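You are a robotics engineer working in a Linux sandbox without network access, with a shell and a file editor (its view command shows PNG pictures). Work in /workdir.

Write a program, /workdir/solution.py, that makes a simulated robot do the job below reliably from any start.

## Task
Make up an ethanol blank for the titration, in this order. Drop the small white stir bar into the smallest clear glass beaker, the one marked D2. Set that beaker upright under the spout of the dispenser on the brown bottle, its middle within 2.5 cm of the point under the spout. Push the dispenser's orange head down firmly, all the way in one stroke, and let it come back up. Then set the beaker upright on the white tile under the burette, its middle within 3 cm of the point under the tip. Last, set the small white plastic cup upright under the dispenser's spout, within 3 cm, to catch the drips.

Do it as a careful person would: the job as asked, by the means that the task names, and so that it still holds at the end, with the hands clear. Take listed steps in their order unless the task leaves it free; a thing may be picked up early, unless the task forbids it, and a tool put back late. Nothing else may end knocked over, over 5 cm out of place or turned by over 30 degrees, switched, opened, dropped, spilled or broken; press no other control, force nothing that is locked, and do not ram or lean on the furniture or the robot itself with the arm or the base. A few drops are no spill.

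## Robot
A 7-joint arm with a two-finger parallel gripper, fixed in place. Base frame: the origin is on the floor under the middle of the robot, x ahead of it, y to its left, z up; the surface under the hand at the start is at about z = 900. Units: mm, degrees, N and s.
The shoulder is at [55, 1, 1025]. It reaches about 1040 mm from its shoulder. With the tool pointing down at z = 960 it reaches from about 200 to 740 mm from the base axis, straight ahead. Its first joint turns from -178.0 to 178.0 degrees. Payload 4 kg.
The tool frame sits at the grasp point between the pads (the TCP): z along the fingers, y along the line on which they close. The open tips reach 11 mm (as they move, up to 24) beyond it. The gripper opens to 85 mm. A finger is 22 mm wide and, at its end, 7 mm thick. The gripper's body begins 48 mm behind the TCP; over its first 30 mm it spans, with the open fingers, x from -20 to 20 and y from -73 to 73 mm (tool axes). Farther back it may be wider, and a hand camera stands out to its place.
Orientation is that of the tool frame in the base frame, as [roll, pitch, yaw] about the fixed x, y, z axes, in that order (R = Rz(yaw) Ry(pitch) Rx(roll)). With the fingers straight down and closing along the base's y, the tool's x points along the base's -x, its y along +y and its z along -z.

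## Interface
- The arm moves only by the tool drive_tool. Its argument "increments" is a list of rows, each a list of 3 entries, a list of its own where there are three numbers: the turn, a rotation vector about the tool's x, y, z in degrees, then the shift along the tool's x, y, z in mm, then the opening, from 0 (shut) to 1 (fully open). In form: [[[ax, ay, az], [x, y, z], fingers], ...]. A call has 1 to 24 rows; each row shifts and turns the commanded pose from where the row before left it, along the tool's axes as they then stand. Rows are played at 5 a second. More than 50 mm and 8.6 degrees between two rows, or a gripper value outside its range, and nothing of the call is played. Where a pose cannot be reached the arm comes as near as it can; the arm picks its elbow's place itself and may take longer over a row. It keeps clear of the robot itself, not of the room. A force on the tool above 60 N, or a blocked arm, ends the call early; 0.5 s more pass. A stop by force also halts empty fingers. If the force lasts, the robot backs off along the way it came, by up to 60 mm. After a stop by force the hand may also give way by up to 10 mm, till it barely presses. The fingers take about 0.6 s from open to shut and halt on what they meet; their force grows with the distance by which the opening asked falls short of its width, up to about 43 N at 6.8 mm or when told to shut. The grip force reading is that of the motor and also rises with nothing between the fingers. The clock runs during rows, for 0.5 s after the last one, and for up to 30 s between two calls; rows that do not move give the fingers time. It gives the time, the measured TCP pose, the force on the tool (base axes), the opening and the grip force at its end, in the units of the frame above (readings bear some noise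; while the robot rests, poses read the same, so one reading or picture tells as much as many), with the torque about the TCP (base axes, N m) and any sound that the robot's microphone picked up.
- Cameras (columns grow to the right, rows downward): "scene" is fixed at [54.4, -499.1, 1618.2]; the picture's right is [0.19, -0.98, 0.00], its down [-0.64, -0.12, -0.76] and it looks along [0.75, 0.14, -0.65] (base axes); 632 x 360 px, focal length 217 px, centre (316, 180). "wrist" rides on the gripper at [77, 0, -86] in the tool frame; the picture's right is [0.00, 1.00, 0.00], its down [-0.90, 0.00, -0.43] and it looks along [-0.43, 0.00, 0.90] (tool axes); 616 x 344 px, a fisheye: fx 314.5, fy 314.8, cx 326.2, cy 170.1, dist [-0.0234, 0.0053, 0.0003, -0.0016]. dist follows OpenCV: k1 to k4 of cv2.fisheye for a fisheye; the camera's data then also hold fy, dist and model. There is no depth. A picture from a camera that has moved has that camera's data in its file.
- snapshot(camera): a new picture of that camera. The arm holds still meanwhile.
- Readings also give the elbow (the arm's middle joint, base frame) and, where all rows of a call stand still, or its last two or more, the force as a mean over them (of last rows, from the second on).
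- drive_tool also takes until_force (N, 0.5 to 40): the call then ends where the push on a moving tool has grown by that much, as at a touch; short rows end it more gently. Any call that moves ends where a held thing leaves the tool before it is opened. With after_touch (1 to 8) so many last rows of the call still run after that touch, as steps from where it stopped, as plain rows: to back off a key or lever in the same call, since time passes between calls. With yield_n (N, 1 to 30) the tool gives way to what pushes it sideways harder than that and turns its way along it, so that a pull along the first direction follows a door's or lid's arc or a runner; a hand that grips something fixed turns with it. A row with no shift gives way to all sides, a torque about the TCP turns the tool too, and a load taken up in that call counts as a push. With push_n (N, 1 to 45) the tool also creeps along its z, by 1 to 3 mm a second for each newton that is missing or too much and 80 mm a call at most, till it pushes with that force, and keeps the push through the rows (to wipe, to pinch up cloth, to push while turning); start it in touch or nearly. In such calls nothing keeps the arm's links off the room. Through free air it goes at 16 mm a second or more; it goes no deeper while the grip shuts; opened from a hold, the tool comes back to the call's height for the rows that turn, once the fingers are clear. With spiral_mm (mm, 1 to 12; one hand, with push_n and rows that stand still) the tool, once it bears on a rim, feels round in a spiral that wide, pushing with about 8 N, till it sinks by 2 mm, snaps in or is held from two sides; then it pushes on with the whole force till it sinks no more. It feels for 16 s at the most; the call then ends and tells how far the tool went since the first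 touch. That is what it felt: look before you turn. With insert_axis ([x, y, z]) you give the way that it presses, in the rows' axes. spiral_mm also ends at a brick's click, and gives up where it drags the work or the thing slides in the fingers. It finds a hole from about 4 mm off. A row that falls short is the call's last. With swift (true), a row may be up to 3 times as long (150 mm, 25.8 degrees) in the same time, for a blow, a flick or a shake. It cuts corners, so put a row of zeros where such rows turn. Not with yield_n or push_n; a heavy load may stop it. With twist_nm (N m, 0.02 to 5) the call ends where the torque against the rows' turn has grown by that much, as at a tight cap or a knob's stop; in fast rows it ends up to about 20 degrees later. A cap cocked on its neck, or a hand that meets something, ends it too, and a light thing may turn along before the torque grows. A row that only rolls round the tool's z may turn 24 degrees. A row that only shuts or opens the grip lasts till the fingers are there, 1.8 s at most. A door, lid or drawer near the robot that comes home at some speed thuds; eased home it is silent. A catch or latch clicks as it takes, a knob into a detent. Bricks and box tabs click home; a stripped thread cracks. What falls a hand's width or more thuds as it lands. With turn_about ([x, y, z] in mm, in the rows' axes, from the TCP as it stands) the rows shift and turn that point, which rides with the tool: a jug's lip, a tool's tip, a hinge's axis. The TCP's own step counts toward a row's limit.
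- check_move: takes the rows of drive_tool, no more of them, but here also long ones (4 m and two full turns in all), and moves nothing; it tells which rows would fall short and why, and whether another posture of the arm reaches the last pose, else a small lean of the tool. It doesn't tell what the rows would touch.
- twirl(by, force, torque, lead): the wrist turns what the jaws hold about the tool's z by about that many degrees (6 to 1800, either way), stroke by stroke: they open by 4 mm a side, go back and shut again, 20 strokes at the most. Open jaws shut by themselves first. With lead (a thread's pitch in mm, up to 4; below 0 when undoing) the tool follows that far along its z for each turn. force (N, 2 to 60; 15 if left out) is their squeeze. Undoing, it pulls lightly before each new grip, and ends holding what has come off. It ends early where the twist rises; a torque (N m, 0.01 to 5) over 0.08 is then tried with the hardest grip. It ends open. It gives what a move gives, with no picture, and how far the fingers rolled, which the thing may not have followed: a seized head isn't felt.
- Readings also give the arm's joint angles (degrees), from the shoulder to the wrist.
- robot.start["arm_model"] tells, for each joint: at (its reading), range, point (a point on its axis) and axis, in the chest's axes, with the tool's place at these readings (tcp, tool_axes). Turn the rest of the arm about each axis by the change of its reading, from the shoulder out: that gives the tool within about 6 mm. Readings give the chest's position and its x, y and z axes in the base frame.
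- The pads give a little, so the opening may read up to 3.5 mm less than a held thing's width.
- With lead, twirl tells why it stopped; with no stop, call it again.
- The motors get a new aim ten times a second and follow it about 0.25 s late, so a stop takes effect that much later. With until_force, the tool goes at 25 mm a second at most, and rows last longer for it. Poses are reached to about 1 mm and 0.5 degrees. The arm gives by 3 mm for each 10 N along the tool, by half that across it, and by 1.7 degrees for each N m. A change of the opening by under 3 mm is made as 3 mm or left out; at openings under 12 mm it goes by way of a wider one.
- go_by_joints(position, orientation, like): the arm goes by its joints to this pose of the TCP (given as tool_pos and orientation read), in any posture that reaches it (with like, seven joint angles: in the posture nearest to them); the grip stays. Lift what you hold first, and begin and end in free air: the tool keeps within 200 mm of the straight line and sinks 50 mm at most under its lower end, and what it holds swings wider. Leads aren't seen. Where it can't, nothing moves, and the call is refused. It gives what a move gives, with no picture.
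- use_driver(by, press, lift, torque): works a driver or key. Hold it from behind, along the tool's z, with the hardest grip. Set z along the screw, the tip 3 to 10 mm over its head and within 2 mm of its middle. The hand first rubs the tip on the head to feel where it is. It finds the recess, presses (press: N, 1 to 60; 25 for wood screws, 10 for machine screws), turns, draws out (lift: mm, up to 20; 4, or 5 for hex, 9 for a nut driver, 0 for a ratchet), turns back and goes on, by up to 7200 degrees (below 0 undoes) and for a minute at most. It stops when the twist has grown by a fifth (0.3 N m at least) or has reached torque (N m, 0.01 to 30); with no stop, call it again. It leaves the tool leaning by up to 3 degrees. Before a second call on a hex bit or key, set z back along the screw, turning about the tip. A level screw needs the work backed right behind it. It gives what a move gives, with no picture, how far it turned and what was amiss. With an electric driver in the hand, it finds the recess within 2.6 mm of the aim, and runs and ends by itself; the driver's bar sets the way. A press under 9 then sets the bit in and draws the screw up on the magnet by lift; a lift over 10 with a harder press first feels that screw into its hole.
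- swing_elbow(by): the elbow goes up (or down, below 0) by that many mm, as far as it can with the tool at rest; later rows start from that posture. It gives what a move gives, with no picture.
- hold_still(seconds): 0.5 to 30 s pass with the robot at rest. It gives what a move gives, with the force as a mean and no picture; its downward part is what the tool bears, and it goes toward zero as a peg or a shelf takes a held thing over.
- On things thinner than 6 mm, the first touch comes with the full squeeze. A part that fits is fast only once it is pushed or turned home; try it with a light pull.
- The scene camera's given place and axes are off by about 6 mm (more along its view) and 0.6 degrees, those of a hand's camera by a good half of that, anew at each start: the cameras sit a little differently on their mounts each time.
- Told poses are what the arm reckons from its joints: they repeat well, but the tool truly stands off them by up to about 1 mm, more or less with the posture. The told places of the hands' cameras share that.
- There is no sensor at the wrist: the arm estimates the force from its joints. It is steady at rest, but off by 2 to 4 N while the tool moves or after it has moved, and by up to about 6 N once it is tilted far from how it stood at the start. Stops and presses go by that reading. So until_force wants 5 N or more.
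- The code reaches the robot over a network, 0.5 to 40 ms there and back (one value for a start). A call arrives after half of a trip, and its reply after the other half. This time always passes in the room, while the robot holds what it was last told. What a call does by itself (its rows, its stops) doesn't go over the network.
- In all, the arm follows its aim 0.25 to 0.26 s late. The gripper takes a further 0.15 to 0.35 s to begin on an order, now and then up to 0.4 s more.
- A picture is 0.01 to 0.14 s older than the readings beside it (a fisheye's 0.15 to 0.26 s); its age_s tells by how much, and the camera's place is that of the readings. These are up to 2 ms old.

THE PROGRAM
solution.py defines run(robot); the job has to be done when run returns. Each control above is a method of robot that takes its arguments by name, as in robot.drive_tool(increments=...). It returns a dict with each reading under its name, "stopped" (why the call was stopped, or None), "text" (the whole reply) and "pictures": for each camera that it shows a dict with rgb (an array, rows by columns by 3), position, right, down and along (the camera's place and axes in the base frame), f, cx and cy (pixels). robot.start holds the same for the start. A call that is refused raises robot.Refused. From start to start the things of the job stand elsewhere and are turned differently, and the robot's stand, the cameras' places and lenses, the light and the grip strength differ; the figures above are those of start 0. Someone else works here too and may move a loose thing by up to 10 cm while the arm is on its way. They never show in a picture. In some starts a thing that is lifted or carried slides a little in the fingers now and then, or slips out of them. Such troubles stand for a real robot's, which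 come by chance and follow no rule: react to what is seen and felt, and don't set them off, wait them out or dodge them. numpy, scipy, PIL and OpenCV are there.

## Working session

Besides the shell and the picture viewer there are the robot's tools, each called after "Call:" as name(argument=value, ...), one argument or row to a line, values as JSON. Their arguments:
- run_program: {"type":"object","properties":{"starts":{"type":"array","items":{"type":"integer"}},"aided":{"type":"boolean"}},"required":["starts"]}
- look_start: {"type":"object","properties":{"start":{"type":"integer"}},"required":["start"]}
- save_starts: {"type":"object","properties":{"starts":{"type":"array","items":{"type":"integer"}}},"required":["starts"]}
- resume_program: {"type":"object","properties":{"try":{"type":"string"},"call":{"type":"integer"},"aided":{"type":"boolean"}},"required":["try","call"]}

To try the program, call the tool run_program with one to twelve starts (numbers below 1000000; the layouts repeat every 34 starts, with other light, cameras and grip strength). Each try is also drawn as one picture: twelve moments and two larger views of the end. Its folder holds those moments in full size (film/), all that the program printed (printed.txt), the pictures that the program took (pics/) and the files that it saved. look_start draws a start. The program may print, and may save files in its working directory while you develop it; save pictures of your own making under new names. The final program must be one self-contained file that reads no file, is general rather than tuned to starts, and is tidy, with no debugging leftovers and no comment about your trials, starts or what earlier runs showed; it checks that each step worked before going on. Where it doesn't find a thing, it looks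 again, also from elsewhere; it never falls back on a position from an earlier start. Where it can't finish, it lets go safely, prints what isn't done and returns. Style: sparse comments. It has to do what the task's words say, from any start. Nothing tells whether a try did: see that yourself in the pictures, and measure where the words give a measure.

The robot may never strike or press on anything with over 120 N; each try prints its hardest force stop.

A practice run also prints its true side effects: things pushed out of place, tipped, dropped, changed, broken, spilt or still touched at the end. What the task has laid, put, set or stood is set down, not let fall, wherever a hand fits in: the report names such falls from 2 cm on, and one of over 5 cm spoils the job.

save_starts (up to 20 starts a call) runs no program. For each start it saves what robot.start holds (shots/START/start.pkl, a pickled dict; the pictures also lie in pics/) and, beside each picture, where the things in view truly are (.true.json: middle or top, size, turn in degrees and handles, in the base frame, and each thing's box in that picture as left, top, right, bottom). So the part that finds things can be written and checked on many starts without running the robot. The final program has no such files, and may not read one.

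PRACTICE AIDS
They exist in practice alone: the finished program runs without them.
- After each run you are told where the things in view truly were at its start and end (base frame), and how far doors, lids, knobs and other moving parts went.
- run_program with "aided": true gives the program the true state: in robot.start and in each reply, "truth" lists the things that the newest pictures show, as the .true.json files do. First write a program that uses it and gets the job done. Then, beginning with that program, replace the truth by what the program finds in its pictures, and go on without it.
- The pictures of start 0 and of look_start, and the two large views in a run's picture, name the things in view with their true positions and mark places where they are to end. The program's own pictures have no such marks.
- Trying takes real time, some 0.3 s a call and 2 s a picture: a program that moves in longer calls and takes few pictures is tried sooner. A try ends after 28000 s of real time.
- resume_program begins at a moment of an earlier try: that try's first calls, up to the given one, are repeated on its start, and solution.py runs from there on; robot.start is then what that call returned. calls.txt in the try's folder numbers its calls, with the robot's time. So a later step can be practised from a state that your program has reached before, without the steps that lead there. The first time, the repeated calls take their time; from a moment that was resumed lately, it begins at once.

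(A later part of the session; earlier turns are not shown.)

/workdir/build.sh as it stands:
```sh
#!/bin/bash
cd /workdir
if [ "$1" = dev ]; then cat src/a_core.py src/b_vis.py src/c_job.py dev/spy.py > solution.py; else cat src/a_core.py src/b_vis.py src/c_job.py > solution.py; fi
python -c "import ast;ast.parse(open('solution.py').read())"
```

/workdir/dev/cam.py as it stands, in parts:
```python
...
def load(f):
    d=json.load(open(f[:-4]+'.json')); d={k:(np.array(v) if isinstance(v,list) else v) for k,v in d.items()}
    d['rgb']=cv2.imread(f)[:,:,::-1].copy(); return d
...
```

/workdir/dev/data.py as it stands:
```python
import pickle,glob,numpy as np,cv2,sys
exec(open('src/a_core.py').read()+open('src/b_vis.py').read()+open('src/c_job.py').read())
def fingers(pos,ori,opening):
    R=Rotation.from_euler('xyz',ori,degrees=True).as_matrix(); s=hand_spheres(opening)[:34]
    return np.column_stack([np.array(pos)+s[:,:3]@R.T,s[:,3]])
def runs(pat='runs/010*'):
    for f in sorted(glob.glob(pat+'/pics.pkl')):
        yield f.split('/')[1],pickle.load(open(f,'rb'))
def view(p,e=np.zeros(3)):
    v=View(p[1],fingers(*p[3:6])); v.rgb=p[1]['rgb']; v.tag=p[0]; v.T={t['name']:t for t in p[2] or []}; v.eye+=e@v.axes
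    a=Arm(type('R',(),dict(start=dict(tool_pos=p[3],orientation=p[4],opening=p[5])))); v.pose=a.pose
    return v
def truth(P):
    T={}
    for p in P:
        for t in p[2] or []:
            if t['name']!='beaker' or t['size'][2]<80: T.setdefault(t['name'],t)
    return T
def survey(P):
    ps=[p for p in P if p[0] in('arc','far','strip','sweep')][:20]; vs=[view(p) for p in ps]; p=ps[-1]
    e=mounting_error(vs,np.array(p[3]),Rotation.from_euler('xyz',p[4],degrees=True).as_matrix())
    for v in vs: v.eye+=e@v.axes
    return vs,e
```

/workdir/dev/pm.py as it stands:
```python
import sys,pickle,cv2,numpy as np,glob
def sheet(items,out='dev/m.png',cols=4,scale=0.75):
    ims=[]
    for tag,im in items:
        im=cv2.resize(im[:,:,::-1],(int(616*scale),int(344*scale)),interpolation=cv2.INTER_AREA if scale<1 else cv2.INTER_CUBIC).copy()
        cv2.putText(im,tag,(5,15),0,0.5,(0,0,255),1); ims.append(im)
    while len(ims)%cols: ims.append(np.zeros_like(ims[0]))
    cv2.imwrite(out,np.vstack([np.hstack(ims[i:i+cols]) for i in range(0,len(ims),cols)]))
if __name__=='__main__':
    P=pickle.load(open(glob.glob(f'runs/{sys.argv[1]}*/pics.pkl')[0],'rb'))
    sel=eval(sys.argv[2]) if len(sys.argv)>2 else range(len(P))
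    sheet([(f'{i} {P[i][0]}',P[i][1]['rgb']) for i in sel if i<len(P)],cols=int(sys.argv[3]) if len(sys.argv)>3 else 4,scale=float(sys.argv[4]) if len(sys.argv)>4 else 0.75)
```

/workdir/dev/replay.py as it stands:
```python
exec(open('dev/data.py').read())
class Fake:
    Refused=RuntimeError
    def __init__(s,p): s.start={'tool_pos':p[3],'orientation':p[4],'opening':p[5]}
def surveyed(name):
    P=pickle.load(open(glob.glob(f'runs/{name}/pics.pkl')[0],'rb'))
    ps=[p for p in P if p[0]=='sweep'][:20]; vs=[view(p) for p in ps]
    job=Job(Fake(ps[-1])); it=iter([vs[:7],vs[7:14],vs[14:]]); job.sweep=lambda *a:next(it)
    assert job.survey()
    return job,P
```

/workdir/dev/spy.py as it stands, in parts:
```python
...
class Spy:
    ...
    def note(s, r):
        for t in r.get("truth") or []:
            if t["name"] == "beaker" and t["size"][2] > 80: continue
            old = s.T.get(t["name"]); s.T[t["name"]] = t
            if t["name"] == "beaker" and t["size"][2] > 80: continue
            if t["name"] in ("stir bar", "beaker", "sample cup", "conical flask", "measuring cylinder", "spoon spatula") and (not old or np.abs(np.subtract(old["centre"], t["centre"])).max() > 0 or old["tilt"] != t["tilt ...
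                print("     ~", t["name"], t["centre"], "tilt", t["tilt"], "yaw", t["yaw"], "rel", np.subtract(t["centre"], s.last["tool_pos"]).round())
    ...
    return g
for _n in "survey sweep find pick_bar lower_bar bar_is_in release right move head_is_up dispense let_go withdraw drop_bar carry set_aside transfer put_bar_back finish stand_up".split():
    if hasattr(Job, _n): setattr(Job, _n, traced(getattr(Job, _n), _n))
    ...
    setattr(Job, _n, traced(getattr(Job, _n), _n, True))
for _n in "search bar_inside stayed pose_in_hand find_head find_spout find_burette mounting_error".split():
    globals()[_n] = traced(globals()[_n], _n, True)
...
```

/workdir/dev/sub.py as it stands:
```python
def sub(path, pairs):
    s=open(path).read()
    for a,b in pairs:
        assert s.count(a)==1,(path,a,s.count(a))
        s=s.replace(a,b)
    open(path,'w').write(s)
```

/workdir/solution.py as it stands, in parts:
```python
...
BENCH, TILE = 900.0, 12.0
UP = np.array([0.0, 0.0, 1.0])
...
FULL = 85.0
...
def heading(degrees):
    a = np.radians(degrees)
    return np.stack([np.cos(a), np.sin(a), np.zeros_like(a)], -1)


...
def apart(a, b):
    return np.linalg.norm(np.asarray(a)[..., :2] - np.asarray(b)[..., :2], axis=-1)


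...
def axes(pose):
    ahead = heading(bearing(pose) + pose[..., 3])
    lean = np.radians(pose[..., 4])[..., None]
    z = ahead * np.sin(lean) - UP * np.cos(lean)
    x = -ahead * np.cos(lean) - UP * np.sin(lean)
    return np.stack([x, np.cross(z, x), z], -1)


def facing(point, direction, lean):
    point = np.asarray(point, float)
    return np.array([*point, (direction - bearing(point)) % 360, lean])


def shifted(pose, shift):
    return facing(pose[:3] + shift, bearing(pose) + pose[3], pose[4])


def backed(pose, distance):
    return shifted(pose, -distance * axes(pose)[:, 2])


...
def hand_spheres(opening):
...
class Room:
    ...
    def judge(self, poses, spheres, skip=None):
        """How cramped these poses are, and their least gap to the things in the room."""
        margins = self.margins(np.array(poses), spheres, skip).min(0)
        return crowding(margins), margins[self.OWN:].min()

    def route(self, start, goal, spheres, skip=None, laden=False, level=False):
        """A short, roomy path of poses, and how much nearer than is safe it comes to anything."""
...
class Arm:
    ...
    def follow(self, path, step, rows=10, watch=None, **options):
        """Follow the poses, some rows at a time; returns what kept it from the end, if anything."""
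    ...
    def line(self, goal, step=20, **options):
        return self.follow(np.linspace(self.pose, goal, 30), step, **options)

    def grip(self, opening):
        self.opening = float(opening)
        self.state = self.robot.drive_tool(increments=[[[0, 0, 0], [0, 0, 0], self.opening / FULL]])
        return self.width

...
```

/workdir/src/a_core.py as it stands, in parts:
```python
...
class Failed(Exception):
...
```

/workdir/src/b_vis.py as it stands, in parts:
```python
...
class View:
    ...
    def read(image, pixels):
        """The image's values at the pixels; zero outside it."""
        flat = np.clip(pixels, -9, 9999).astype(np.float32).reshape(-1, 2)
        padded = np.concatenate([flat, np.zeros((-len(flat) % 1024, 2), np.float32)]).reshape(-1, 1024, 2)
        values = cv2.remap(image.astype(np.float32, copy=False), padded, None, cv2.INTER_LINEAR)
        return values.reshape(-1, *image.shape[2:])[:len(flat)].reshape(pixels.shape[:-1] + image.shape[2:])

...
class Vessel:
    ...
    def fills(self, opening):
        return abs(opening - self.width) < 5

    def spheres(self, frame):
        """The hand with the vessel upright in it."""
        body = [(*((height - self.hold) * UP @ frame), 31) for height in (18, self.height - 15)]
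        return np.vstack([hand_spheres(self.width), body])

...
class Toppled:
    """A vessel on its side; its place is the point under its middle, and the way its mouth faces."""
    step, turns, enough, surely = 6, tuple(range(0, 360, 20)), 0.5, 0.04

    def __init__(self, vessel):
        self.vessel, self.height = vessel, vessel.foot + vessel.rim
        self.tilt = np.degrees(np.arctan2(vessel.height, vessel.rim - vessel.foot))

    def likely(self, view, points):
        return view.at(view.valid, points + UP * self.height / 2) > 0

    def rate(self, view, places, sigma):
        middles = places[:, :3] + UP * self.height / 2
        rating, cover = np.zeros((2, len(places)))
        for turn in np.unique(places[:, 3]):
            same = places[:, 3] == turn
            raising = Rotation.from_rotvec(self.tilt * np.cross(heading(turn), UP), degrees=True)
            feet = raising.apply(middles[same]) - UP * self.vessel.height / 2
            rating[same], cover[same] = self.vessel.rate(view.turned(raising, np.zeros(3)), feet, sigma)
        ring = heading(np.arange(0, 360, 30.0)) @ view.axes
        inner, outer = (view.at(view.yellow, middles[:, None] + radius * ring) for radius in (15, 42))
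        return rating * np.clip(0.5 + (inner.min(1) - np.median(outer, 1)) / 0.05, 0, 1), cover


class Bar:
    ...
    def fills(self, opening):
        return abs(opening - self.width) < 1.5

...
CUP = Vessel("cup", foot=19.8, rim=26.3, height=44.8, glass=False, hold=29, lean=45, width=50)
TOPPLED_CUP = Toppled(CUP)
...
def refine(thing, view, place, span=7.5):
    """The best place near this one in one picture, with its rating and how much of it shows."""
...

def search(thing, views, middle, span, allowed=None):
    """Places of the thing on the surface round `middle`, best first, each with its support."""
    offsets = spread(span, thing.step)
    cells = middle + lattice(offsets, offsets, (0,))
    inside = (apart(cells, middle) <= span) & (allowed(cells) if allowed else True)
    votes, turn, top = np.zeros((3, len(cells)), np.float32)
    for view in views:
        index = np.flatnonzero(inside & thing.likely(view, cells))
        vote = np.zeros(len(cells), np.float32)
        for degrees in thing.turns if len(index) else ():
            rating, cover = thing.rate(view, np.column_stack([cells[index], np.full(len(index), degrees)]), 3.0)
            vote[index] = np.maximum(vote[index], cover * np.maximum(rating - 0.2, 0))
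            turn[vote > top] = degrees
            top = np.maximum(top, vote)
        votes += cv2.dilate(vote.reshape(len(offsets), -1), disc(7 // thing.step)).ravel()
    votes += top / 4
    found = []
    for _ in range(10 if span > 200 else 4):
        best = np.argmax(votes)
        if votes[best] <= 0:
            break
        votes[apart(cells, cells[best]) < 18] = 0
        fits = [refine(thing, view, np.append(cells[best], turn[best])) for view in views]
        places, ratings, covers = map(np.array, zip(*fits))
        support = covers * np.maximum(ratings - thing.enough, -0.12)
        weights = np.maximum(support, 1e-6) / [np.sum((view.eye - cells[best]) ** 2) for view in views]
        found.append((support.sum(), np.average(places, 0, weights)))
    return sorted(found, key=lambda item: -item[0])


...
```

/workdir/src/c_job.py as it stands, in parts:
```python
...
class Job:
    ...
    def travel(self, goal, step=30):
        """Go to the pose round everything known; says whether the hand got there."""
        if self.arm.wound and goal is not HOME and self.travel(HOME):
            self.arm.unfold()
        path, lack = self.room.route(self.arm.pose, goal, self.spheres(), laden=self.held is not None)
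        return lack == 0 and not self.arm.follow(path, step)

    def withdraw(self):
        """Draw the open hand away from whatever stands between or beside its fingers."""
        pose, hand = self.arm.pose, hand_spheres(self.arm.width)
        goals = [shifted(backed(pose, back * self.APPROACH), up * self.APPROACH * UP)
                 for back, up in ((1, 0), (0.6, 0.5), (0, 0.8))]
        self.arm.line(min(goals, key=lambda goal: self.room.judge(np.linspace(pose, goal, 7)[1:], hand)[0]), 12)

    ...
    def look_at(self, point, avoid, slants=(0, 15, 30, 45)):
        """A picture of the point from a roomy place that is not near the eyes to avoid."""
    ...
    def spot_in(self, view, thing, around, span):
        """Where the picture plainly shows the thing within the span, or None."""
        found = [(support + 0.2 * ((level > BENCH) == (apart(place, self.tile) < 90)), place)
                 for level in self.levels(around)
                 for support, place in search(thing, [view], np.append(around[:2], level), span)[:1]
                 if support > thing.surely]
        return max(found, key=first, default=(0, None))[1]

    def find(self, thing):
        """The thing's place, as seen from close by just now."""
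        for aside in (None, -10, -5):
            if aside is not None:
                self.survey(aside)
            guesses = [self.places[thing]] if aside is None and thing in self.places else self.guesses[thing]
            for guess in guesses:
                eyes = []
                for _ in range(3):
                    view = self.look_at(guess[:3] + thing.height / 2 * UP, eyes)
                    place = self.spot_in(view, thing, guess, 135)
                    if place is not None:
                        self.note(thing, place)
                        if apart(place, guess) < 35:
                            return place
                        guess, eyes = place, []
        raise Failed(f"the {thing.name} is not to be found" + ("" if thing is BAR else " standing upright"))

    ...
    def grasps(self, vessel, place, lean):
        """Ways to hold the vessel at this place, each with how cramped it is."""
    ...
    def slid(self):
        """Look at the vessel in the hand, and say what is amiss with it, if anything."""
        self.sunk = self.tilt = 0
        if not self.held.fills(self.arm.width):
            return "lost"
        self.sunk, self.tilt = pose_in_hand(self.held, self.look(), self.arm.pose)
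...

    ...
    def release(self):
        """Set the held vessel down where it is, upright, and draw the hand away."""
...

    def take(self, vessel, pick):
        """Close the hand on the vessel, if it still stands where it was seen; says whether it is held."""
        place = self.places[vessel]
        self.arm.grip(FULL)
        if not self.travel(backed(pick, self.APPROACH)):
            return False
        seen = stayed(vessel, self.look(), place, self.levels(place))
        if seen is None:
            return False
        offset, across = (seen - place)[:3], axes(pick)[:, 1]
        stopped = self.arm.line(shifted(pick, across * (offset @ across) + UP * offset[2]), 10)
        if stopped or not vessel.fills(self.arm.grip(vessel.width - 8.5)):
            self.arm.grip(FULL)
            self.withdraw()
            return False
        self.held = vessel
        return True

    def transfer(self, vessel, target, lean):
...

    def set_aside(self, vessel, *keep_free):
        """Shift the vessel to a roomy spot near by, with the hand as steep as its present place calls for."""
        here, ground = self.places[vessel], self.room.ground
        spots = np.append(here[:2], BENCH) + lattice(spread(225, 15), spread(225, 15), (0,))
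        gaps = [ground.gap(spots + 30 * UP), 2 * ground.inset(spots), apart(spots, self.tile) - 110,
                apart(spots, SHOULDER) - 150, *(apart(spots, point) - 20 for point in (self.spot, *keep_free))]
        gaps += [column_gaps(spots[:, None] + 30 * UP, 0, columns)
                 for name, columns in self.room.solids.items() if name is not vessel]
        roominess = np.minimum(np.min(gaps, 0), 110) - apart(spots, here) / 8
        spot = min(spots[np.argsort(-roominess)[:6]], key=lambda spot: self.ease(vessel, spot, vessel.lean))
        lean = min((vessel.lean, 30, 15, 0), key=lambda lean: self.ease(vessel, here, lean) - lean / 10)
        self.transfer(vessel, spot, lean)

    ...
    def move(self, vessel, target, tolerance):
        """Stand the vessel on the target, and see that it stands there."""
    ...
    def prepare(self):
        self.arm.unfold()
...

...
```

```bash
cd /workdir && cat > /tmp/e.py <<'E'
import sys; sys.path.insert(0,'dev')
from sub import sub
sub('src/b_vis.py',[('6, tuple(range(0, 360, 20)), 0.5, 0.04','6, tuple(range(0, 360, 20)), 0.45, 0.2')])
sub('src/c_job.py',[('''            for guess in guesses:
                eyes = []
                for _ in range(3):
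                    view = self.look_at(guess[:3] + thing.height / 2 * UP, eyes)
                    place = self.spot_in(view, thing, guess, 135)
                    if place is not None:
                        self.note(thing, place)
                        if apart(place, guess) < 35:
                            return place
                        guess, eyes = place, []
        raise''','''            for guess in guesses:
                place = self.sight(thing, guess)
                if place is not None:
                    return place
        raise'''),
('''    def find(self, thing):
''','''    def sight(self, thing, guess, rescues=3):
        """Look for the thing near the guess, from up to three sides; a cup that has toppled is stood up."""
        eyes, views = [], []
        for _ in range(3):
            views.append(self.look_at(guess[:3] + thing.height / 2 * UP, eyes))
            place = self.spot_in(views[-1], thing, guess, 135)
            if place is not None:
                self.note(thing, place)
                if apart(place, guess) < 35:
                    return place
                guess, eyes = place, []
        if thing is CUP and rescues:
            for support, place in search(TOPPLED_CUP, views, np.append(guess[:2], BENCH), 210)[:1]:
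                if support > TOPPLED_CUP.surely:
                    self.stand_cup_up(place)
                    return self.sight(thing, self.places[thing], rescues - 1)
        return None

    def find(self, thing):
'''),
('''    def set_aside(self, vessel, *keep_free):
''','''    def stand_cup_up(self, place):
        """Take the toppled cup across its middle from the side of its mouth, raise it and set it down."""
        self.note(CUP, place)
        hold = place[:3] + TOPPLED_CUP.height / 2 * UP + (CUP.hold + 3 - CUP.height / 2) * heading(place[3])
        options = []
        for flip, lean, raised in ((0, -35, 47), (180, 20, -62)):
            puts = self.grasps(CUP, place, raised)
            for skew in (-12, 0, 12):
                pick = backed(facing(hold, place[3] + flip + skew, lean), 6)
                swept = np.linspace(pick, backed(pick, self.APPROACH), 7)
                cramped = self.room.judge(swept, hand_spheres(FULL), CUP)[0] + abs(skew) / 4 + flip / 60
                options += [(cramped + cost + abs(pick[3] - put[3]) / 40, pick, put) for cost, put in puts]
        _, pick, put = min(options, key=first)
        ends = [shifted(pose, self.CARRY * UP) for pose in (pick, put)]
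        path, lack = self.room.route(*ends, CUP.spheres(axes(put)), CUP, laden=True, level=True)
        self.arm.grip(FULL)
        if lack == 0 and self.travel(backed(pick, self.APPROACH)) and self.close_on(CUP, pick):
            self.arm.follow(np.vstack([self.arm.pose, path]), 10)
            self.slid()
            self.release()

    def set_aside(self, vessel, *keep_free):
'''),
('''        stopped = self.arm.line(shifted(pick, across * (offset @ across) + UP * offset[2]), 10)
        if stopped or not vessel.fills(self.arm.grip(vessel.width - 8.5)):
            self.arm.grip(FULL)
            self.withdraw()
            return False
        self.held = vessel
        return True
''','''        return self.close_on(vessel, shifted(pick, across * (offset @ across) + UP * offset[2]))
'''),
('''    def take(self, vessel, pick):
''','''    def close_on(self, vessel, pick):
        if self.arm.line(pick, 10) or not vessel.fills(self.arm.grip(vessel.width - 8.5)):
            self.arm.grip(FULL)
            self.withdraw()
            return False
        self.held = vessel
        return True

    def take(self, vessel, pick):
''')])
sub('dev/spy.py',[('finish stand_up','finish stand_cup_up')])
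E
python /tmp/e.py; cat > dev/topple.py <<'E'

def real_run(robot):
    job = Job(robot); arm = job.arm
    P = pickle.load(open("/workdir/runs/021_start60/pics.pkl", "rb"))
    ps = [p for p in P if p[0] == "sweep"][:20]
    def fingers(pos, ori, opening):
        R = Rotation.from_euler('xyz', ori, degrees=True).as_matrix(); s = hand_spheres(opening)[:34]
        return np.column_stack([np.array(pos) + s[:, :3] @ R.T, s[:, 3]])
    job.prepare()
    job.note(CUP, np.array([457, 156, 900., 0]))
    job.find(CUP)
    for d in DIRS:
        print("=== lay down", d)
        place = job.places[CUP]
        pick = min(job.grasps(CUP, place, 47), key=lambda o: o[0] + abs(o[1][3] - (d % 360)) / 40)[1]
        if not job.take(CUP, backed(pick, 2)): break
        arm.line(shifted(arm.pose, 25 * UP), 8)
        put = np.array([380, 100, 930., d, -35])
        put[3] = np.clip(put[3], 25, 335)
        path, lack = job.room.route(arm.pose, shifted(put, 25 * UP), job.spheres(), CUP, laden=True, level=True)
        arm.follow(path, 12)
        arm.line(put, 4, until_force=6)
        job.held = None; arm.grip(FULL); job.withdraw(); job.note(CUP, np.array([410, 120, 900., 0]))
        job.find(CUP)
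    job.move(CUP, job.spot, 12)
DIRS = (30, 100, 170, 250, 330)
E
sed -i '/P = pickle.load/,/return np.column_stack/d' dev/topple.py; ./build.sh dev; cat dev/topple.py >> solution.py
```

```text
(no output)
```

Call:
resume_program(
  try="runs/021_start60",
  call=217,
  aided=true,
)

```text
start 60: the program ran to its end; ended at 492 s after 201 calls; force stops 0; side effects: sample cup tipped; picture: runs/022_start60/film.png
truly, at the start (base frame, mm): stir bar middle [418.0, 183.0, 905.0], turned 73.0 degrees; beaker middle [347.0, 376.0, 936.0], turned -34.0 degrees; dispenser filling spot top [595.0, 170.0, 900.0], turned -90.0 degrees; dispenser piston middle [730.0, 170.0, 1207.0], slid to -0.0 (shut 0.0, open 25.0); burette tile top [620.0, -120.0, 912.0], turned -90.0 degrees; sample cup middle [294.0, 131.0, 923.0], turned 114.0 degrees; conical flask middle [360.0, -50.0, 970.0], turned -90.0 degrees; burette stopcock middle [593.0, -120.0, 1137.0], turned to -0.0 degrees (shut 0.0, open 90.0); bottle-top dispenser middle [694.0, 170.0, 1030.0], turned -90.0 degrees
truly, at the end (base frame, mm): beaker middle [622.0, -118.0, 948.0], turned -96.0 degrees; dispenser filling spot top [595.0, 170.0, 900.0], turned -90.0 degrees; dispenser piston middle [730.0, 170.0, 1207.0], slid to -0.0 (shut 0.0, open 25.0); burette tile top [620.0, -120.0, 912.0], turned -90.0 degrees; sample cup middle [393.0, 192.0, 923.0], turned 74.0 degrees; measuring cylinder middle [500.0, 390.0, 1000.0], turned -90.0 degrees; bottle cap middle [630.0, 370.0, 1021.0], turned -90.0 degrees; bottle cap middle [610.0, 510.0, 1059.0], turned -90.0 degrees
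truly, parts that move: dispenser piston slides from 0 (shut) to 25 (open) mm: -0 at the start, -0 to 25 on the way, -0 at the end; burette stopcock turns from 0 (shut) to 90 (open) degrees: -0 at the start, -0 to -0 on the way, -0 at the end; spray bottle trigger turns from 0 (shut) to 20 (open) degrees: -0 at the start, -0 to -0 on the way, -0 at the end
<run_path>.Failed: the cup is not to be found standing upright | pics 63 calls 201 wall 326
```

```bash
cd /workdir && grep -v "sweep\|^  #" runs/022_start60/log.txt | cut -c1-220 | head -50
```

```text
     ~ stir bar [621.0, -120.0, 933.0] tilt 90 yaw -78.0 rel [ 193. -298. -101.]
     ~ beaker [622.0, -118.0, 948.0] tilt 0 yaw -96.0 rel [ 194. -296.  -86.]
     ~ sample cup [393.0, 192.0, 923.0] tilt 81 yaw 74.0 rel [ -35.   14. -111.]
     ~ measuring cylinder [500.0, 390.0, 1000.0] tilt 0 yaw -90.0 rel [ 72. 212. -34.]
     ~ conical flask [360.0, -50.0, 970.0] tilt 0 yaw -90.0 rel [ -68. -228.  -64.]
survey 0
     ~ spoon spatula [360.0, -450.0, 903.0] tilt 0 yaw 170.0 rel [ 126. -284. -304.]
< < travel = True [0.0s]
< < travel = True [0.0s]
< < travel = True [0.1s]
< mounting_error (., ., ., .) = [3.9, -0.0, 1.3] [0.1s]
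< find_head (., ., ., .) = [731.9, 173.2, 1208.3] [0.0s]
< find_spout (., ., ., .) = [599.6, 173.2, 900.0] [1.0s]
< find_burette (., ., ., .) = [622.0, -118.0, 900.0] [0.3s]
< search beaker = ((2.06, [637.9, -117.8, 900.0, 0.0]), (0.47, [634.2, -123.7, 900.0, 0.0]), (0.46, [645.1, -111.3, 900.0, 0.0]), (-0.52, [629.2, -124.8, 900.0, 0.0])) [1.6s]
< search cup = ((-0.89, [392.8, 191.3, 900.0, 0.0]), (-1.07, [359.3, -208.5, 900.0, 0.0]), (-1.07, [359.3, -208.7, 900.0, 0.0]), (-1.11, [674.4, -100.6, 900.0, 0.0])) [1.8s]
< search stir bar = ((-0.21, [346.8, -669.8, 900.0, 62.0]), (-0.38, [295.7, -628.5, 900.0, 144.9]), (-0.43, [296.4, -612.1, 900.0, -6.7]), (-0.57, [800.7, 82.3, 900.0, 148.0])) [6.4s]
survey = True [14.3s]
find cup
< travel = True [0.0s]
  pic 20 find
< search cup = ((-0.10, [385.8, 198.7, 900.0, 0.0]), (-0.12, [399.5, 193.7, 900.0, 0.0]), (-0.12, [410.8, 189.8, 900.0, 0.0])) [0.0s]
< travel = True [0.0s]
  pic 21 find
< search cup = ((-0.03, [391.3, 186.3, 900.0, 0.0]), (-0.05, [399.3, 190.2, 900.0, 0.0]), (-0.12, [397.0, 175.5, 900.0, 0.0]), (-0.12, [410.5, 172.5, 900.0, 0.0])) [0.0s]
< travel = True [0.0s]
  pic 22 find
< search cup = ((-0.12, [392.5, 189.5, 900.0, 0.0]), (-0.12, [397.0, 178.5, 900.0, 0.0]), (-0.12, [397.8, 192.0, 900.0, 0.0])) [0.0s]
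< search <<run_path>.Toppled object at 0x7f9f2bb512b0> = ((-0.02, [396.0, 191.4, 900.0, 67.9]), (-0.31, [384.0, 207.9, 900.0, 9.9]), (-0.33, [404.0, 191.1, 900.0, 62.6]), (-0.35, [386.3, 191.7, 900.0, -0.4])) [1.6s]
> survey -10
< < < travel = True [0.4s]
< < < travel = True [0.0s]
< < < travel = True [0.4s]
< < search beaker = ((1.82, [637.3, -118.1, 900.0, 0.0]), (0.25, [633.0, -123.7, 900.0, 0.0]), (0.24, [645.2, -110.6, 900.0, 0.0]), (-0.47, [629.2, -123.3, 900.0, 0.0])) [1.6s]
< < search cup = ((-0.82, [392.2, 187.6, 900.0, 0.0]), (-0.98, [392.8, 179.8, 900.0, 0.0]), (-1.00, [652.5, -149.7, 900.0, 0.0]), (-1.01, [382.8, 191.5, 900.0, 0.0])) [1.7s]
< < search stir bar = ((-0.12, [296.0, -640.7, 900.0, 79.0]), (-0.17, [371.2, -646.4, 900.0, 79.8]), (-0.39, [328.7, -618.0, 900.0, 54.0]), (-0.56, [766.5, 87.0, 900.0, 157.0])) [6.4s]
< survey = True [13.5s]
> survey -5
< < < travel = True [0.4s]
< < < travel = True [0.0s]
< < < travel = True [0.5s]
< < search beaker = ((1.95, [637.9, -118.0, 900.0, 0.0]), (0.44, [645.1, -110.8, 900.0, 0.0]), (-0.33, [632.9, -126.8, 900.0, 0.0]), (-0.56, [629.2, -123.1, 900.0, 0.0])) [1.6s]
< < search cup = ((-0.77, [392.9, 190.8, 900.0, 0.0]), (-0.98, [393.8, 180.7, 900.0, 0.0]), (-1.06, [361.9, -46.4, 900.0, 0.0]), (-1.10, [647.6, -150.0, 900.0, 0.0])) [1.6s]
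< < search stir bar = ((-0.03, [360.5, -618.0, 900.0, 129.0]), (-0.19, [349.8, -664.2, 900.0, 62.2]), (-0.30, [331.5, -615.8, 900.0, 69.0]), (-0.41, [296.2, -629.3, 900.0, 158.9])) [6.2s]
< survey = True [13.4s]
Traceback (most recent call last):
  File "solution.py", line 1299, in run
    real_run(robot)
    ~~~~~~~~^^^^^^^
  File "solution.py", line 1310, in real_run
```

```bash
cd /workdir && cat > /tmp/e.py <<'E'
import sys; sys.path.insert(0,'dev')
from sub import sub
sub('src/b_vis.py',[('''def search(thing, views,''','''def fit(thing, views, place):
    """How much these pictures speak for the thing standing near this place, and where just."""
    places, ratings, covers = map(np.array, zip(*(refine(thing, view, place) for view in views)))
    support = covers * np.maximum(ratings - thing.enough, -0.12)
    weights = np.maximum(support, 1e-6) / [np.sum((view.eye - place[:3]) ** 2) for view in views]
    return support.sum(), np.average(places, 0, weights)


def search(thing, views,'''),
('''        fits = [refine(thing, view, np.append(cells[best], turn[best])) for view in views]
        places, ratings, covers = map(np.array, zip(*fits))
        support = covers * np.maximum(ratings - thing.enough, -0.12)
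        weights = np.maximum(support, 1e-6) / [np.sum((view.eye - cells[best]) ** 2) for view in views]
        found.append((support.sum(), np.average(places, 0, weights)))
    return sorted(found, key=lambda item: -item[0])
''','''        found.append(fit(thing, views, np.append(cells[best], turn[best])))
    return sorted(found, key=lambda item: -item[0])


def find_toppled_cup(views, around):
    """Its outline is nearly square, so every direction is tried at the likeliest places."""
    support, place = max((fit(TOPPLED_CUP, views, np.append(rough[:3], turn))
                          for _, rough in search(TOPPLED_CUP, views, np.append(around[:2], BENCH), 200)[:3]
                          for turn in TOPPLED_CUP.turns), key=first, default=(0, None))
    return place if support > TOPPLED_CUP.surely else None
''')])
sub('src/c_job.py',[('''        if thing is CUP and rescues:
            for support, place in search(TOPPLED_CUP, views, np.append(guess[:2], BENCH), 210)[:1]:
                if support > TOPPLED_CUP.surely:
                    self.stand_cup_up(place)
                    return self.sight(thing, self.places[thing], rescues - 1)
        return None
''','''        toppled = find_toppled_cup(views, guess) if thing is CUP and rescues else None
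        if toppled is None:
            return None
        self.stand_cup_up(toppled)
        return self.sight(thing, self.places[thing], rescues - 1)
''')])
sub('dev/spy.py',[('"search bar_inside','"find_toppled_cup search bar_inside')])
E
python /tmp/e.py; cat > dev/v33.py <<'E'
exec(open('dev/data.py').read())
import time
def rank(views,around):
    return sorted((fit(TOPPLED_CUP, views, np.append(rough[:3], turn)) for _, rough in search(TOPPLED_CUP, views, np.append(around[:2], BENCH), 200)[:3] for turn in TOPPLED_CUP.turns),key=lambda f:-f[0])
for name,ids in (('021_start60',(56,57,58)),('022_start60',(20,21,22))):
    P=pickle.load(open(f'runs/{name}/pics.pkl','rb')); _,e=survey(P); vs=[view(P[i],e) for i in ids]; t=time.time()
    R=rank(vs,np.array([457,156,900.])); print(name,time.time()-t,[(round(s,2),q.round().tolist()) for s,q in R[:8]])
    print([round(refine(TOPPLED_CUP,v,R[0][1])[1],2) for v in vs])
E
python dev/v33.py; python dev/pm.py 022_start60 "[20,21,22]" 3 0.8
```

```text
021_start60 2.6406567096710205 [(np.float64(0.74), [395.0, 193.0, 900.0, 152.0]), (np.float64(0.74), [395.0, 193.0, 900.0, 152.0]), (np.float64(0.74), [395.0, 193.0, 900.0, 152.0]), (np.float64(0.74), [395.0, 193.0, 900.0, 152.0]), (np.float64(0.73), [395.0, 193.0, 900.0, 152.0]), (np.float64(0.73), [395.0, 193.0, 900.0, 151.0]), (np.float64(-0.02), [397.0, 193.0, 900.0, 66.0]), (np.float64(-0.04), [397.0, 192.0, 900.0, 68.0])]
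[np.float64(0.7), np.float64(0.79), np.float64(0.6)]
022_start60 2.65964674949646 [(np.float64(0.7), [395.0, 193.0, 900.0, 152.0]), (np.float64(0.7), [395.0, 193.0, 900.0, 152.0]), (np.float64(0.69), [395.0, 193.0, 900.0, 151.0]), (np.float64(0.69), [395.0, 193.0, 900.0, 151.0]), (np.float64(0.69), [395.0, 193.0, 900.0, 151.0]), (np.float64(0.68), [395.0, 193.0, 900.0, 151.0]), (np.float64(-0.01), [396.0, 192.0, 900.0, 68.0]), (np.float64(-0.01), [396.0, 192.0, 900.0, 68.0])]
[np.float64(0.69), np.float64(0.78), np.float64(0.58)]
```

```bash
cd /workdir && sed -i 's/6, tuple(range(0, 360, 20)), 0.45, 0.2/6, tuple(range(0, 360, 20)), 0.45, 0.3/' src/b_vis.py && ./build.sh dev; cat dev/topple.py >> solution.py
```

```text
(no output)
```

Call:
resume_program(
  try="runs/021_start60",
  call=217,
  aided=true,
)

```text
start 60: the program ran to its end; ended at 846 s after 374 calls; force stops 0; side effects: none; picture: runs/023_start60/film.png
truly, at the start (base frame, mm): stir bar middle [418.0, 183.0, 905.0], turned 73.0 degrees; beaker middle [347.0, 376.0, 936.0], turned -34.0 degrees; dispenser filling spot top [595.0, 170.0, 900.0], turned -90.0 degrees; dispenser piston middle [730.0, 170.0, 1207.0], slid to -0.0 (shut 0.0, open 25.0); burette tile top [620.0, -120.0, 912.0], turned -90.0 degrees; sample cup middle [294.0, 131.0, 923.0], turned 114.0 degrees; conical flask middle [360.0, -50.0, 970.0], turned -90.0 degrees; burette stopcock middle [593.0, -120.0, 1137.0], turned to -0.0 degrees (shut 0.0, open 90.0); bottle-top dispenser middle [694.0, 170.0, 1030.0], turned -90.0 degrees
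truly, at the end (base frame, mm): stir bar middle [621.0, -120.0, 933.0], turned -78.0 degrees; beaker middle [622.0, -118.0, 948.0], turned -96.0 degrees; dispenser filling spot top [595.0, 170.0, 900.0], turned -90.0 degrees; dispenser piston middle [730.0, 170.0, 1207.0], slid to -0.0 (shut 0.0, open 25.0); burette tile top [620.0, -120.0, 912.0], turned -90.0 degrees; sample cup middle [599.0, 173.0, 923.0], turned -6.0 degrees; bottle-top dispenser middle [694.0, 170.0, 1030.0], turned -90.0 degrees; bottle cap middle [630.0, 370.0, 1021.0], turned -90.0 degrees; measuring cylinder middle [500.0, 390.0, 1000.0], turned -90.0 degrees; media bottle middle [630.0, 370.0, 965.0], turned -90.0 degrees; conical flask middle [362.0, -52.0, 970.0], turned -89.0 degrees; burette stopcock middle [593.0, -120.0, 1137.0], turned to -0.0 degrees (shut 0.0, open 90.0); bottle cap middle [780.0, 370.0, 1021.0], turned -90.0 degrees; media bottle middle [780.0, 370.0, 965.0], turned -90.0 degrees; bottle cap middle [610.0, 510.0, 1059.0], turned -90.0 degrees; media bottle middle [610.0, 510.0, 984.0], turned -90.0 degrees
truly, parts that move: dispenser piston slides from 0 (shut) to 25 (open) mm: -0 at the start, -0 to -0 on the way, -0 at the end; burette stopcock turns from 0 (shut) to 90 (open) degrees: -0 at the start, -0 to -0 on the way, -0 at the end
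< find = [601.1, 173.5, 900.0, 0.0] [0.6s] | pics 63 calls 374 wall 702
```

```bash
cd /workdir && grep -v "sweep\|^  #\|travel\|< search\|  pic" runs/023_start60/log.txt | cut -c1-150 | awk '!/sample cup/ || (++n%3==0)' | sed -n '10,150p'
```

```text
< find_burette (., ., ., .) = [624.0, -118.0, 900.0] [0.3s]
survey = True [14.7s]
find cup
< find_toppled_cup (., ., .) = [395.1, 193.0, 900.0, 151.5] [2.6s]
> stand_cup_up [395.1, 193.0, 900.0, 151.5]
     ~ sample cup [396.0, 191.0, 944.0] tilt 59 yaw 88.0 rel [ 9. -6. -9.]
< < < pose_in_hand cup = (6, 0) [0.0s]
< < slid = None [0.1s]
> > release
     ~ sample cup [394.0, 193.0, 923.0] tilt 0 yaw 102.0 rel [ -2.   2. -13.]
> > > withdraw
find = [396.9, 194.9, 900.0, 0.0] [3.5s]
=== lay down 30
stayed cup = [398.4, 189.2, 900.0, 0.0] [0.0s]
     ~ sample cup [396.0, 195.0, 948.0] tilt 0 yaw 102.0 rel [ -1.   4. -10.]
     ~ sample cup [374.0, 94.0, 950.0] tilt 82 yaw 5.0 rel [-6. -7. -5.]
withdraw
     ~ sample cup [373.0, 95.0, 923.0] tilt 81 yaw -5.0 rel [ -6.  -4. -75.]
find cup
< find_toppled_cup (., ., .) = [375.3, 95.8, 900.0, 48.4] [2.8s]
> stand_cup_up [375.3, 95.8, 900.0, 48.4]
     ~ sample cup [371.0, 103.0, 941.0] tilt 42 yaw -27.0 rel [ -8.   2. -14.]
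< < < pose_in_hand cup = (24, 0) [0.1s]
< < slid = slid [0.1s]
> > release
     ~ sample cup [376.0, 95.0, 924.0] tilt 1 yaw -84.0 rel [  2.  -4. -15.]
> > > withdraw
find = [378.0, 96.6, 900.0, 0.0] [3.7s]
=== lay down 100
stayed cup = [375.5, 98.1, 900.0, 0.0] [0.0s]
     ~ sample cup [377.0, 100.0, 946.0] tilt 21 yaw -121.0 rel [ -0.  -0. -11.]
     ~ sample cup [385.0, 92.0, 949.0] tilt 82 yaw 161.0 rel [ 4. -8. -6.]
withdraw
     ~ sample cup [385.0, 92.0, 923.0] tilt 81 yaw 170.0 rel [ 28. -51. -77.]
find cup
< find_toppled_cup (., ., .) = [387.6, 93.4, 900.0, 116.0] [2.6s]
> stand_cup_up [387.6, 93.4, 900.0, 116.0]
     ~ sample cup [390.0, 101.0, 944.0] tilt 51 yaw -178.0 rel [ 10.  -0. -11.]
     ~ sample cup [388.0, 93.0, 941.0] tilt 1 yaw -87.0 rel [ -0.  -2. -16.]
< < < pose_in_hand cup = (9, -6) [0.1s]
< < slid = None [0.2s]
> > release
> > > withdraw
find = [389.5, 95.2, 900.0, 0.0] [4.0s]
=== lay down 170
stayed cup = [387.7, 96.0, 900.0, 0.0] [0.0s]
     ~ sample cup [385.0, 98.0, 945.0] tilt 27 yaw -115.0 rel [ -0.  -1. -12.]
     ~ sample cup [388.0, 101.0, 937.0] tilt 82 yaw -161.0 rel [ 8.  1. -7.]
withdraw
find cup
< find_toppled_cup (., ., .) = [367.9, 105.3, 900.0, 186.0] [2.7s]
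> stand_cup_up [367.9, 105.3, 900.0, 186.0]
     ~ sample cup [368.0, 101.0, 946.0] tilt 75 yaw -151.0 rel [ 8. -4. -8.]
     ~ sample cup [373.0, 108.0, 943.0] tilt 44 yaw 67.0 rel [ -3.  -2. -11.]
     ~ sample cup [369.0, 103.0, 944.0] tilt 0 yaw -51.0 rel [  2.  -5. -11.]
< < < pose_in_hand cup = (15, -18) [0.1s]
< < slid = slid [0.2s]
> > release
> > > withdraw
find = [370.7, 104.5, 900.0, 0.0] [4.1s]
=== lay down 250
stayed cup = [368.2, 105.3, 900.0, 0.0] [0.0s]
     ~ sample cup [368.0, 103.0, 948.0] tilt 1 yaw -51.0 rel [  0.  -5. -10.]
     ~ sample cup [382.0, 108.0, 924.0] tilt 82 yaw -14.0 rel [ 1.  9. -6.]
withdraw
find cup
< find_toppled_cup (., ., .) = [377.2, 108.7, 900.0, 264.0] [2.9s]
> stand_cup_up [377.2, 108.7, 900.0, 264.0]
     ~ conical flask [362.0, -52.0, 970.0] tilt 0 yaw -89.0 rel [   3. -101.  -28.]
     ~ sample cup [377.0, 107.0, 923.0] tilt 81 yaw -15.0 rel [ 0. 11. -6.]
     ~ sample cup [374.0, 106.0, 944.0] tilt 11 yaw -21.0 rel [ -2.  -2. -12.]
< < < pose_in_hand cup = (3, -18) [0.1s]
< < slid = None [0.2s]
> > release
     ~ sample cup [375.0, 106.0, 926.0] tilt 12 yaw -21.0 rel [ -3.  -2. -12.]
> > > withdraw
find = [375.1, 111.4, 900.0, 0.0] [4.4s]
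=== lay down 330
stayed cup = [370.1, 110.7, 900.0, 0.0] [0.0s]
     ~ sample cup [373.0, 109.0, 948.0] tilt 0 yaw -21.0 rel [  2.  -1. -10.]
     ~ sample cup [370.0, 102.0, 926.0] tilt 82 yaw 36.0 rel [-9.  2. -4.]
withdraw
find cup
< find_toppled_cup (., ., .) = [373.0, 99.6, 900.0, -12.6] [2.6s]
> stand_cup_up [373.0, 99.6, 900.0, -12.6]
     ~ sample cup [370.0, 101.0, 943.0] tilt 61 yaw 16.0 rel [-12.   4. -10.]
     ~ sample cup [373.0, 99.0, 940.0] tilt 3 yaw -12.0 rel [  2.  -2. -16.]
< < < pose_in_hand cup = (9, 0) [0.1s]
< < slid = None [0.2s]
> > release
     ~ sample cup [376.0, 98.0, 929.0] tilt 3 yaw -12.0 rel [  2.  -2. -16.]
     ~ sample cup [372.0, 101.0, 923.0] tilt 0 yaw -8.0 rel [ -2.   0. -23.]
> > > withdraw
find = [373.8, 102.4, 900.0, 0.0] [4.1s]
move cup [598.8, 173.0, 900.0] 12
> find cup
< find = [374.5, 102.4, 900.0, 0.0] [0.2s]
> transfer cup [598.8, 173.0, 900.0] 45
< < plan_move = ([372.7, 103.5, 931.1, 311.7, 45.0], arr) [0.1s]
< < stayed cup = [369.5, 101.4, 900.0, 0.0] [0.0s]
> > carry arr
     ~ sample cup [374.0, 101.0, 948.0] tilt 0 yaw -9.0 rel [ 1. -1. -9.]
< < < < pose_in_hand cup = (0, 0) [0.1s]
< < < slid = None [0.2s]
< < < < pose_in_hand cup = (0, 0) [0.1s]
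< < < slid = None [0.2s]
     ~ sample cup [487.0, 138.0, 948.0] tilt 0 yaw -9.0 rel [ 2. -1. -8.]
< < < < pose_in_hand cup = (0, 0) [0.1s]
< < < slid = None [0.2s]
< < < < pose_in_hand cup = (0, 0) [0.1s]
< < < slid = None [0.2s]
< < < < pose_in_hand cup = (0, 0) [0.1s]
< < < slid = None [0.2s]
> > release
     ~ sample cup [600.0, 173.0, 923.0] tilt 0 yaw -6.0 rel [ 3. -2. -8.]
> > > withdraw
> find cup
< find = [601.1, 173.5, 900.0, 0.0] [0.6s]
```

```bash
cd /workdir && cat > dev/v35.py <<'E'
exec(open('dev/replay.py').read())
job,P=surveyed('023_start60')
place=np.array([377.2,108.7,900,264]); job.note(CUP,place)
hold = place[:3] + TOPPLED_CUP.height / 2 * UP + (CUP.hold + 3 - CUP.height / 2) * heading(place[3])
for flip, lean, raised in ((0, -35, 47), (180, 20, -62),(0,-20,47),(180,5,-62)):
    puts = job.grasps(CUP, place, raised)
    for skew in (-12, 0, 12):
        pick = backed(facing(hold, place[3] + flip + skew, lean), 6)
        swept = np.linspace(pick, backed(pick, 85), 7)
        print(flip,lean,skew,np.round(job.room.judge(swept, hand_spheres(FULL), CUP),1), round(min(cost + abs(pick[3] - put[3]) / 40 for cost,put in puts),1))
g=job.room.ground
i=((np.array([360,-50])-g.CORNER)/5).astype(int); print(g.heights[i[0]-10:i[0]+11:2,i[1]-10:i[1]+11:2].astype(int))
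E
python dev/v35.py; grep -n -B12 -A6 "conical flask \[362" runs/023_start60/log.txt | cut -c1-190
```

```text
0 -35 -12 [56.  -5.6] 0.4
0 -35 0 [ 85. -14.] 0.1
0 -35 12 [65.7 -8.4] 0.0
180 20 -12 [54.1 -5. ] 1.6
180 20 0 [102.8 -19.1] 1.3
180 20 12 [59.3 -6.6] 1.2
0 -20 -12 [ 0.9 26.2] 0.4
0 -20 0 [ 1.2 23.6] 0.1
0 -20 12 [ 1.2 23.9] 0.0
180 5 -12 [ 2.  18.6] 1.6
180 5 0 [ 3.  14.1] 1.3
180 5 12 [ 2.3 17.5] 1.2
[[  0   0   0   0   0   0   0   0   0   0   0]
 [  0   0   0   0   0  20  20   0   0   0   0]
 [  0   0   0  70  70  70  60  50  20   0   0]
 [  0   0  90  90 110 110 100  90  70  20   0]
 [  0  60 100 140 150 160 150 140  90  40   0]
 [  0  60 100 150 160 160 160 150 100  50   0]
 [  0  40  90 140 160 160 160 150 100  60   0]
 [  0  20  50  90 130 160 150 100  90  60   0]
 [  0   0  30  50  70  80  70  70  50   0   0]
 [  0   0   0  20  30  40  40  30   0   0   0]
 [  0   0   0   0   0   0   0   0   0   0   0]]
382-  pic 45 find
383-< search cup = ((-0.09, [371.0, 109.0, 900.0, 0.0]), (-0.12, [382.3, 106.5, 900.0, 0.0]), (-0.12, [374.8, 94.5, 900.0, 0.0]), (-0.12, [366.5, 108.2, 900.0, 0.0])) [0.0s]
384-  #251 drive_tool t=651.9 [337.8, 182.8, 997.8] open 85.1 0.0 F [2.1, -0.3, 1.8] q [70, 18, -3, 117, 46, 76, -139]  
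385-< travel = True [0.0s]
386-  pic 46 find
387-< search cup = ((-0.10, [373.8, 109.0, 900.0, 0.0]), (-0.12, [377.0, 121.0, 900.0, 0.0]), (-0.12, [380.8, 109.0, 900.0, 0.0]), (-0.12, [367.5, 114.8, 900.0, 0.0])) [0.0s]
388-< < search <<run_path>.Toppled object at 0x7fe88a1552b0> = ((0.77, [377.0, 108.9, 900.0, 264.0]), (-0.21, [372.4, 108.5, 900.0, 1.4]), (-0.26, [377.1, 100.1, 900.0, 5.4]), (-0.32, [377.7
389-< find_toppled_cup (., ., .) = [377.2, 108.7, 900.0, 264.0] [2.9s]
390-> stand_cup_up [377.2, 108.7, 900.0, 264.0]
391-  #254 drive_tool t=656.7 [338.1, 182.6, 997.9] open 85.1 0.1 F [2.1, -0.3, 1.8] q [70, 18, -3, 117, 46, 76, -139]  [('mean force', [2.07, -0.28, 1.75])]
392-  #255 drive_tool t=659.3 [318.0, 140.2, 1039.7] open 85.1 0.1 F [1.3, 0.8, 1.1] q [84, -24, 25, 131, 37, 54, -62]  
393-  #256 drive_tool t=661.4 [359.3, 48.8, 997.7] open 85.1 0.1 F [-0.2, 1.8, 3.6] q [104, -72, 54, 126, 46, 72, 11]  
394:     ~ conical flask [362.0, -52.0, 970.0] tilt 0 yaw -89.0 rel [   3. -101.  -28.]
395-  #257 swing_elbow t=665.6 [359.3, 48.6, 998.1] open 85.1 0.1 F [0.0, 1.3, 2.8] q [76, -12, 95, 126, -27, 56, 107]  [('out of reach, approached as far as the arm can', 'row 1')]
396-< < travel = True [0.4s]
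397-  #258 drive_tool t=668.7 [376.6, 95.9, 928.6] open 85.1 0.0 F [0.1, 2.0, 2.2] q [108, -23, 112, 134, -24, 32, 99]  
398-  #259 drive_tool t=670.0 [376.5, 95.8, 928.8] open 49.3 13.7 F [0.0, 2.0, 2.3] q [108, -23, 112, 134, -24, 32, 99]  [('mean force', [0.02, 1.95, 2.42])]
399-     ~ sample cup [377.0, 107.0, 923.0] tilt 81 yaw -15.0 rel [ 0. 11. -6.]
400-  #260 drive_tool t=672.1 [375.4, 99.6, 953.1] open 49.3 13.6 F [1.3, -0.6, 1.0] q [126, -11, 117, 122, -5, 48, 71]  
```

```bash
cd /workdir && cat > /tmp/e.py <<'E'
import sys; sys.path.insert(0,'dev')
from sub import sub
sub('src/c_job.py',[('''        for flip, lean, raised in ((0, -35, 47), (180, 20, -62)):
            puts = self.grasps(CUP, place, raised)
            for skew in (-12, 0, 12):
                pick = backed(facing(hold, place[3] + flip + skew, lean), 6)
                swept = np.linspace(pick, backed(pick, self.APPROACH), 7)
                cramped = self.room.judge(swept, hand_spheres(FULL), CUP)[0] + abs(skew) / 4 + flip / 60
                options += [(cramped + cost + abs(pick[3] - put[3]) / 40, pick, put) for cost, put in puts]
        _, pick, put = min(options, key=first)
''','''        for flip, raised, leans in ((0, 47, (-35, -20)), (180, -62, (20, 6))):
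            puts = self.grasps(CUP, place, raised)
            for lean, skew in product(leans, (-12, 0, 12)):
                pick = backed(facing(hold, place[3] + flip + skew, lean), 6)
                swept = np.linspace(pick, backed(pick, self.APPROACH), 7)
                cramped, gap = self.room.judge(swept, hand_spheres(FULL), CUP)
                cramped += (abs(skew) + abs(lean - leans[0])) / 4 + flip / 60
                options += [(cramped + cost + abs(pick[3] - put[3]) / 40, pick, put) for cost, put in puts if gap > 2]
        if not options:
            raise Failed("the cup has toppled where the hand cannot take it")
        _, pick, put = min(options, key=first)
''')])
E
python /tmp/e.py; ./build.sh dev; awk 'length>120' src/*.py
```

```text
(no output)
```

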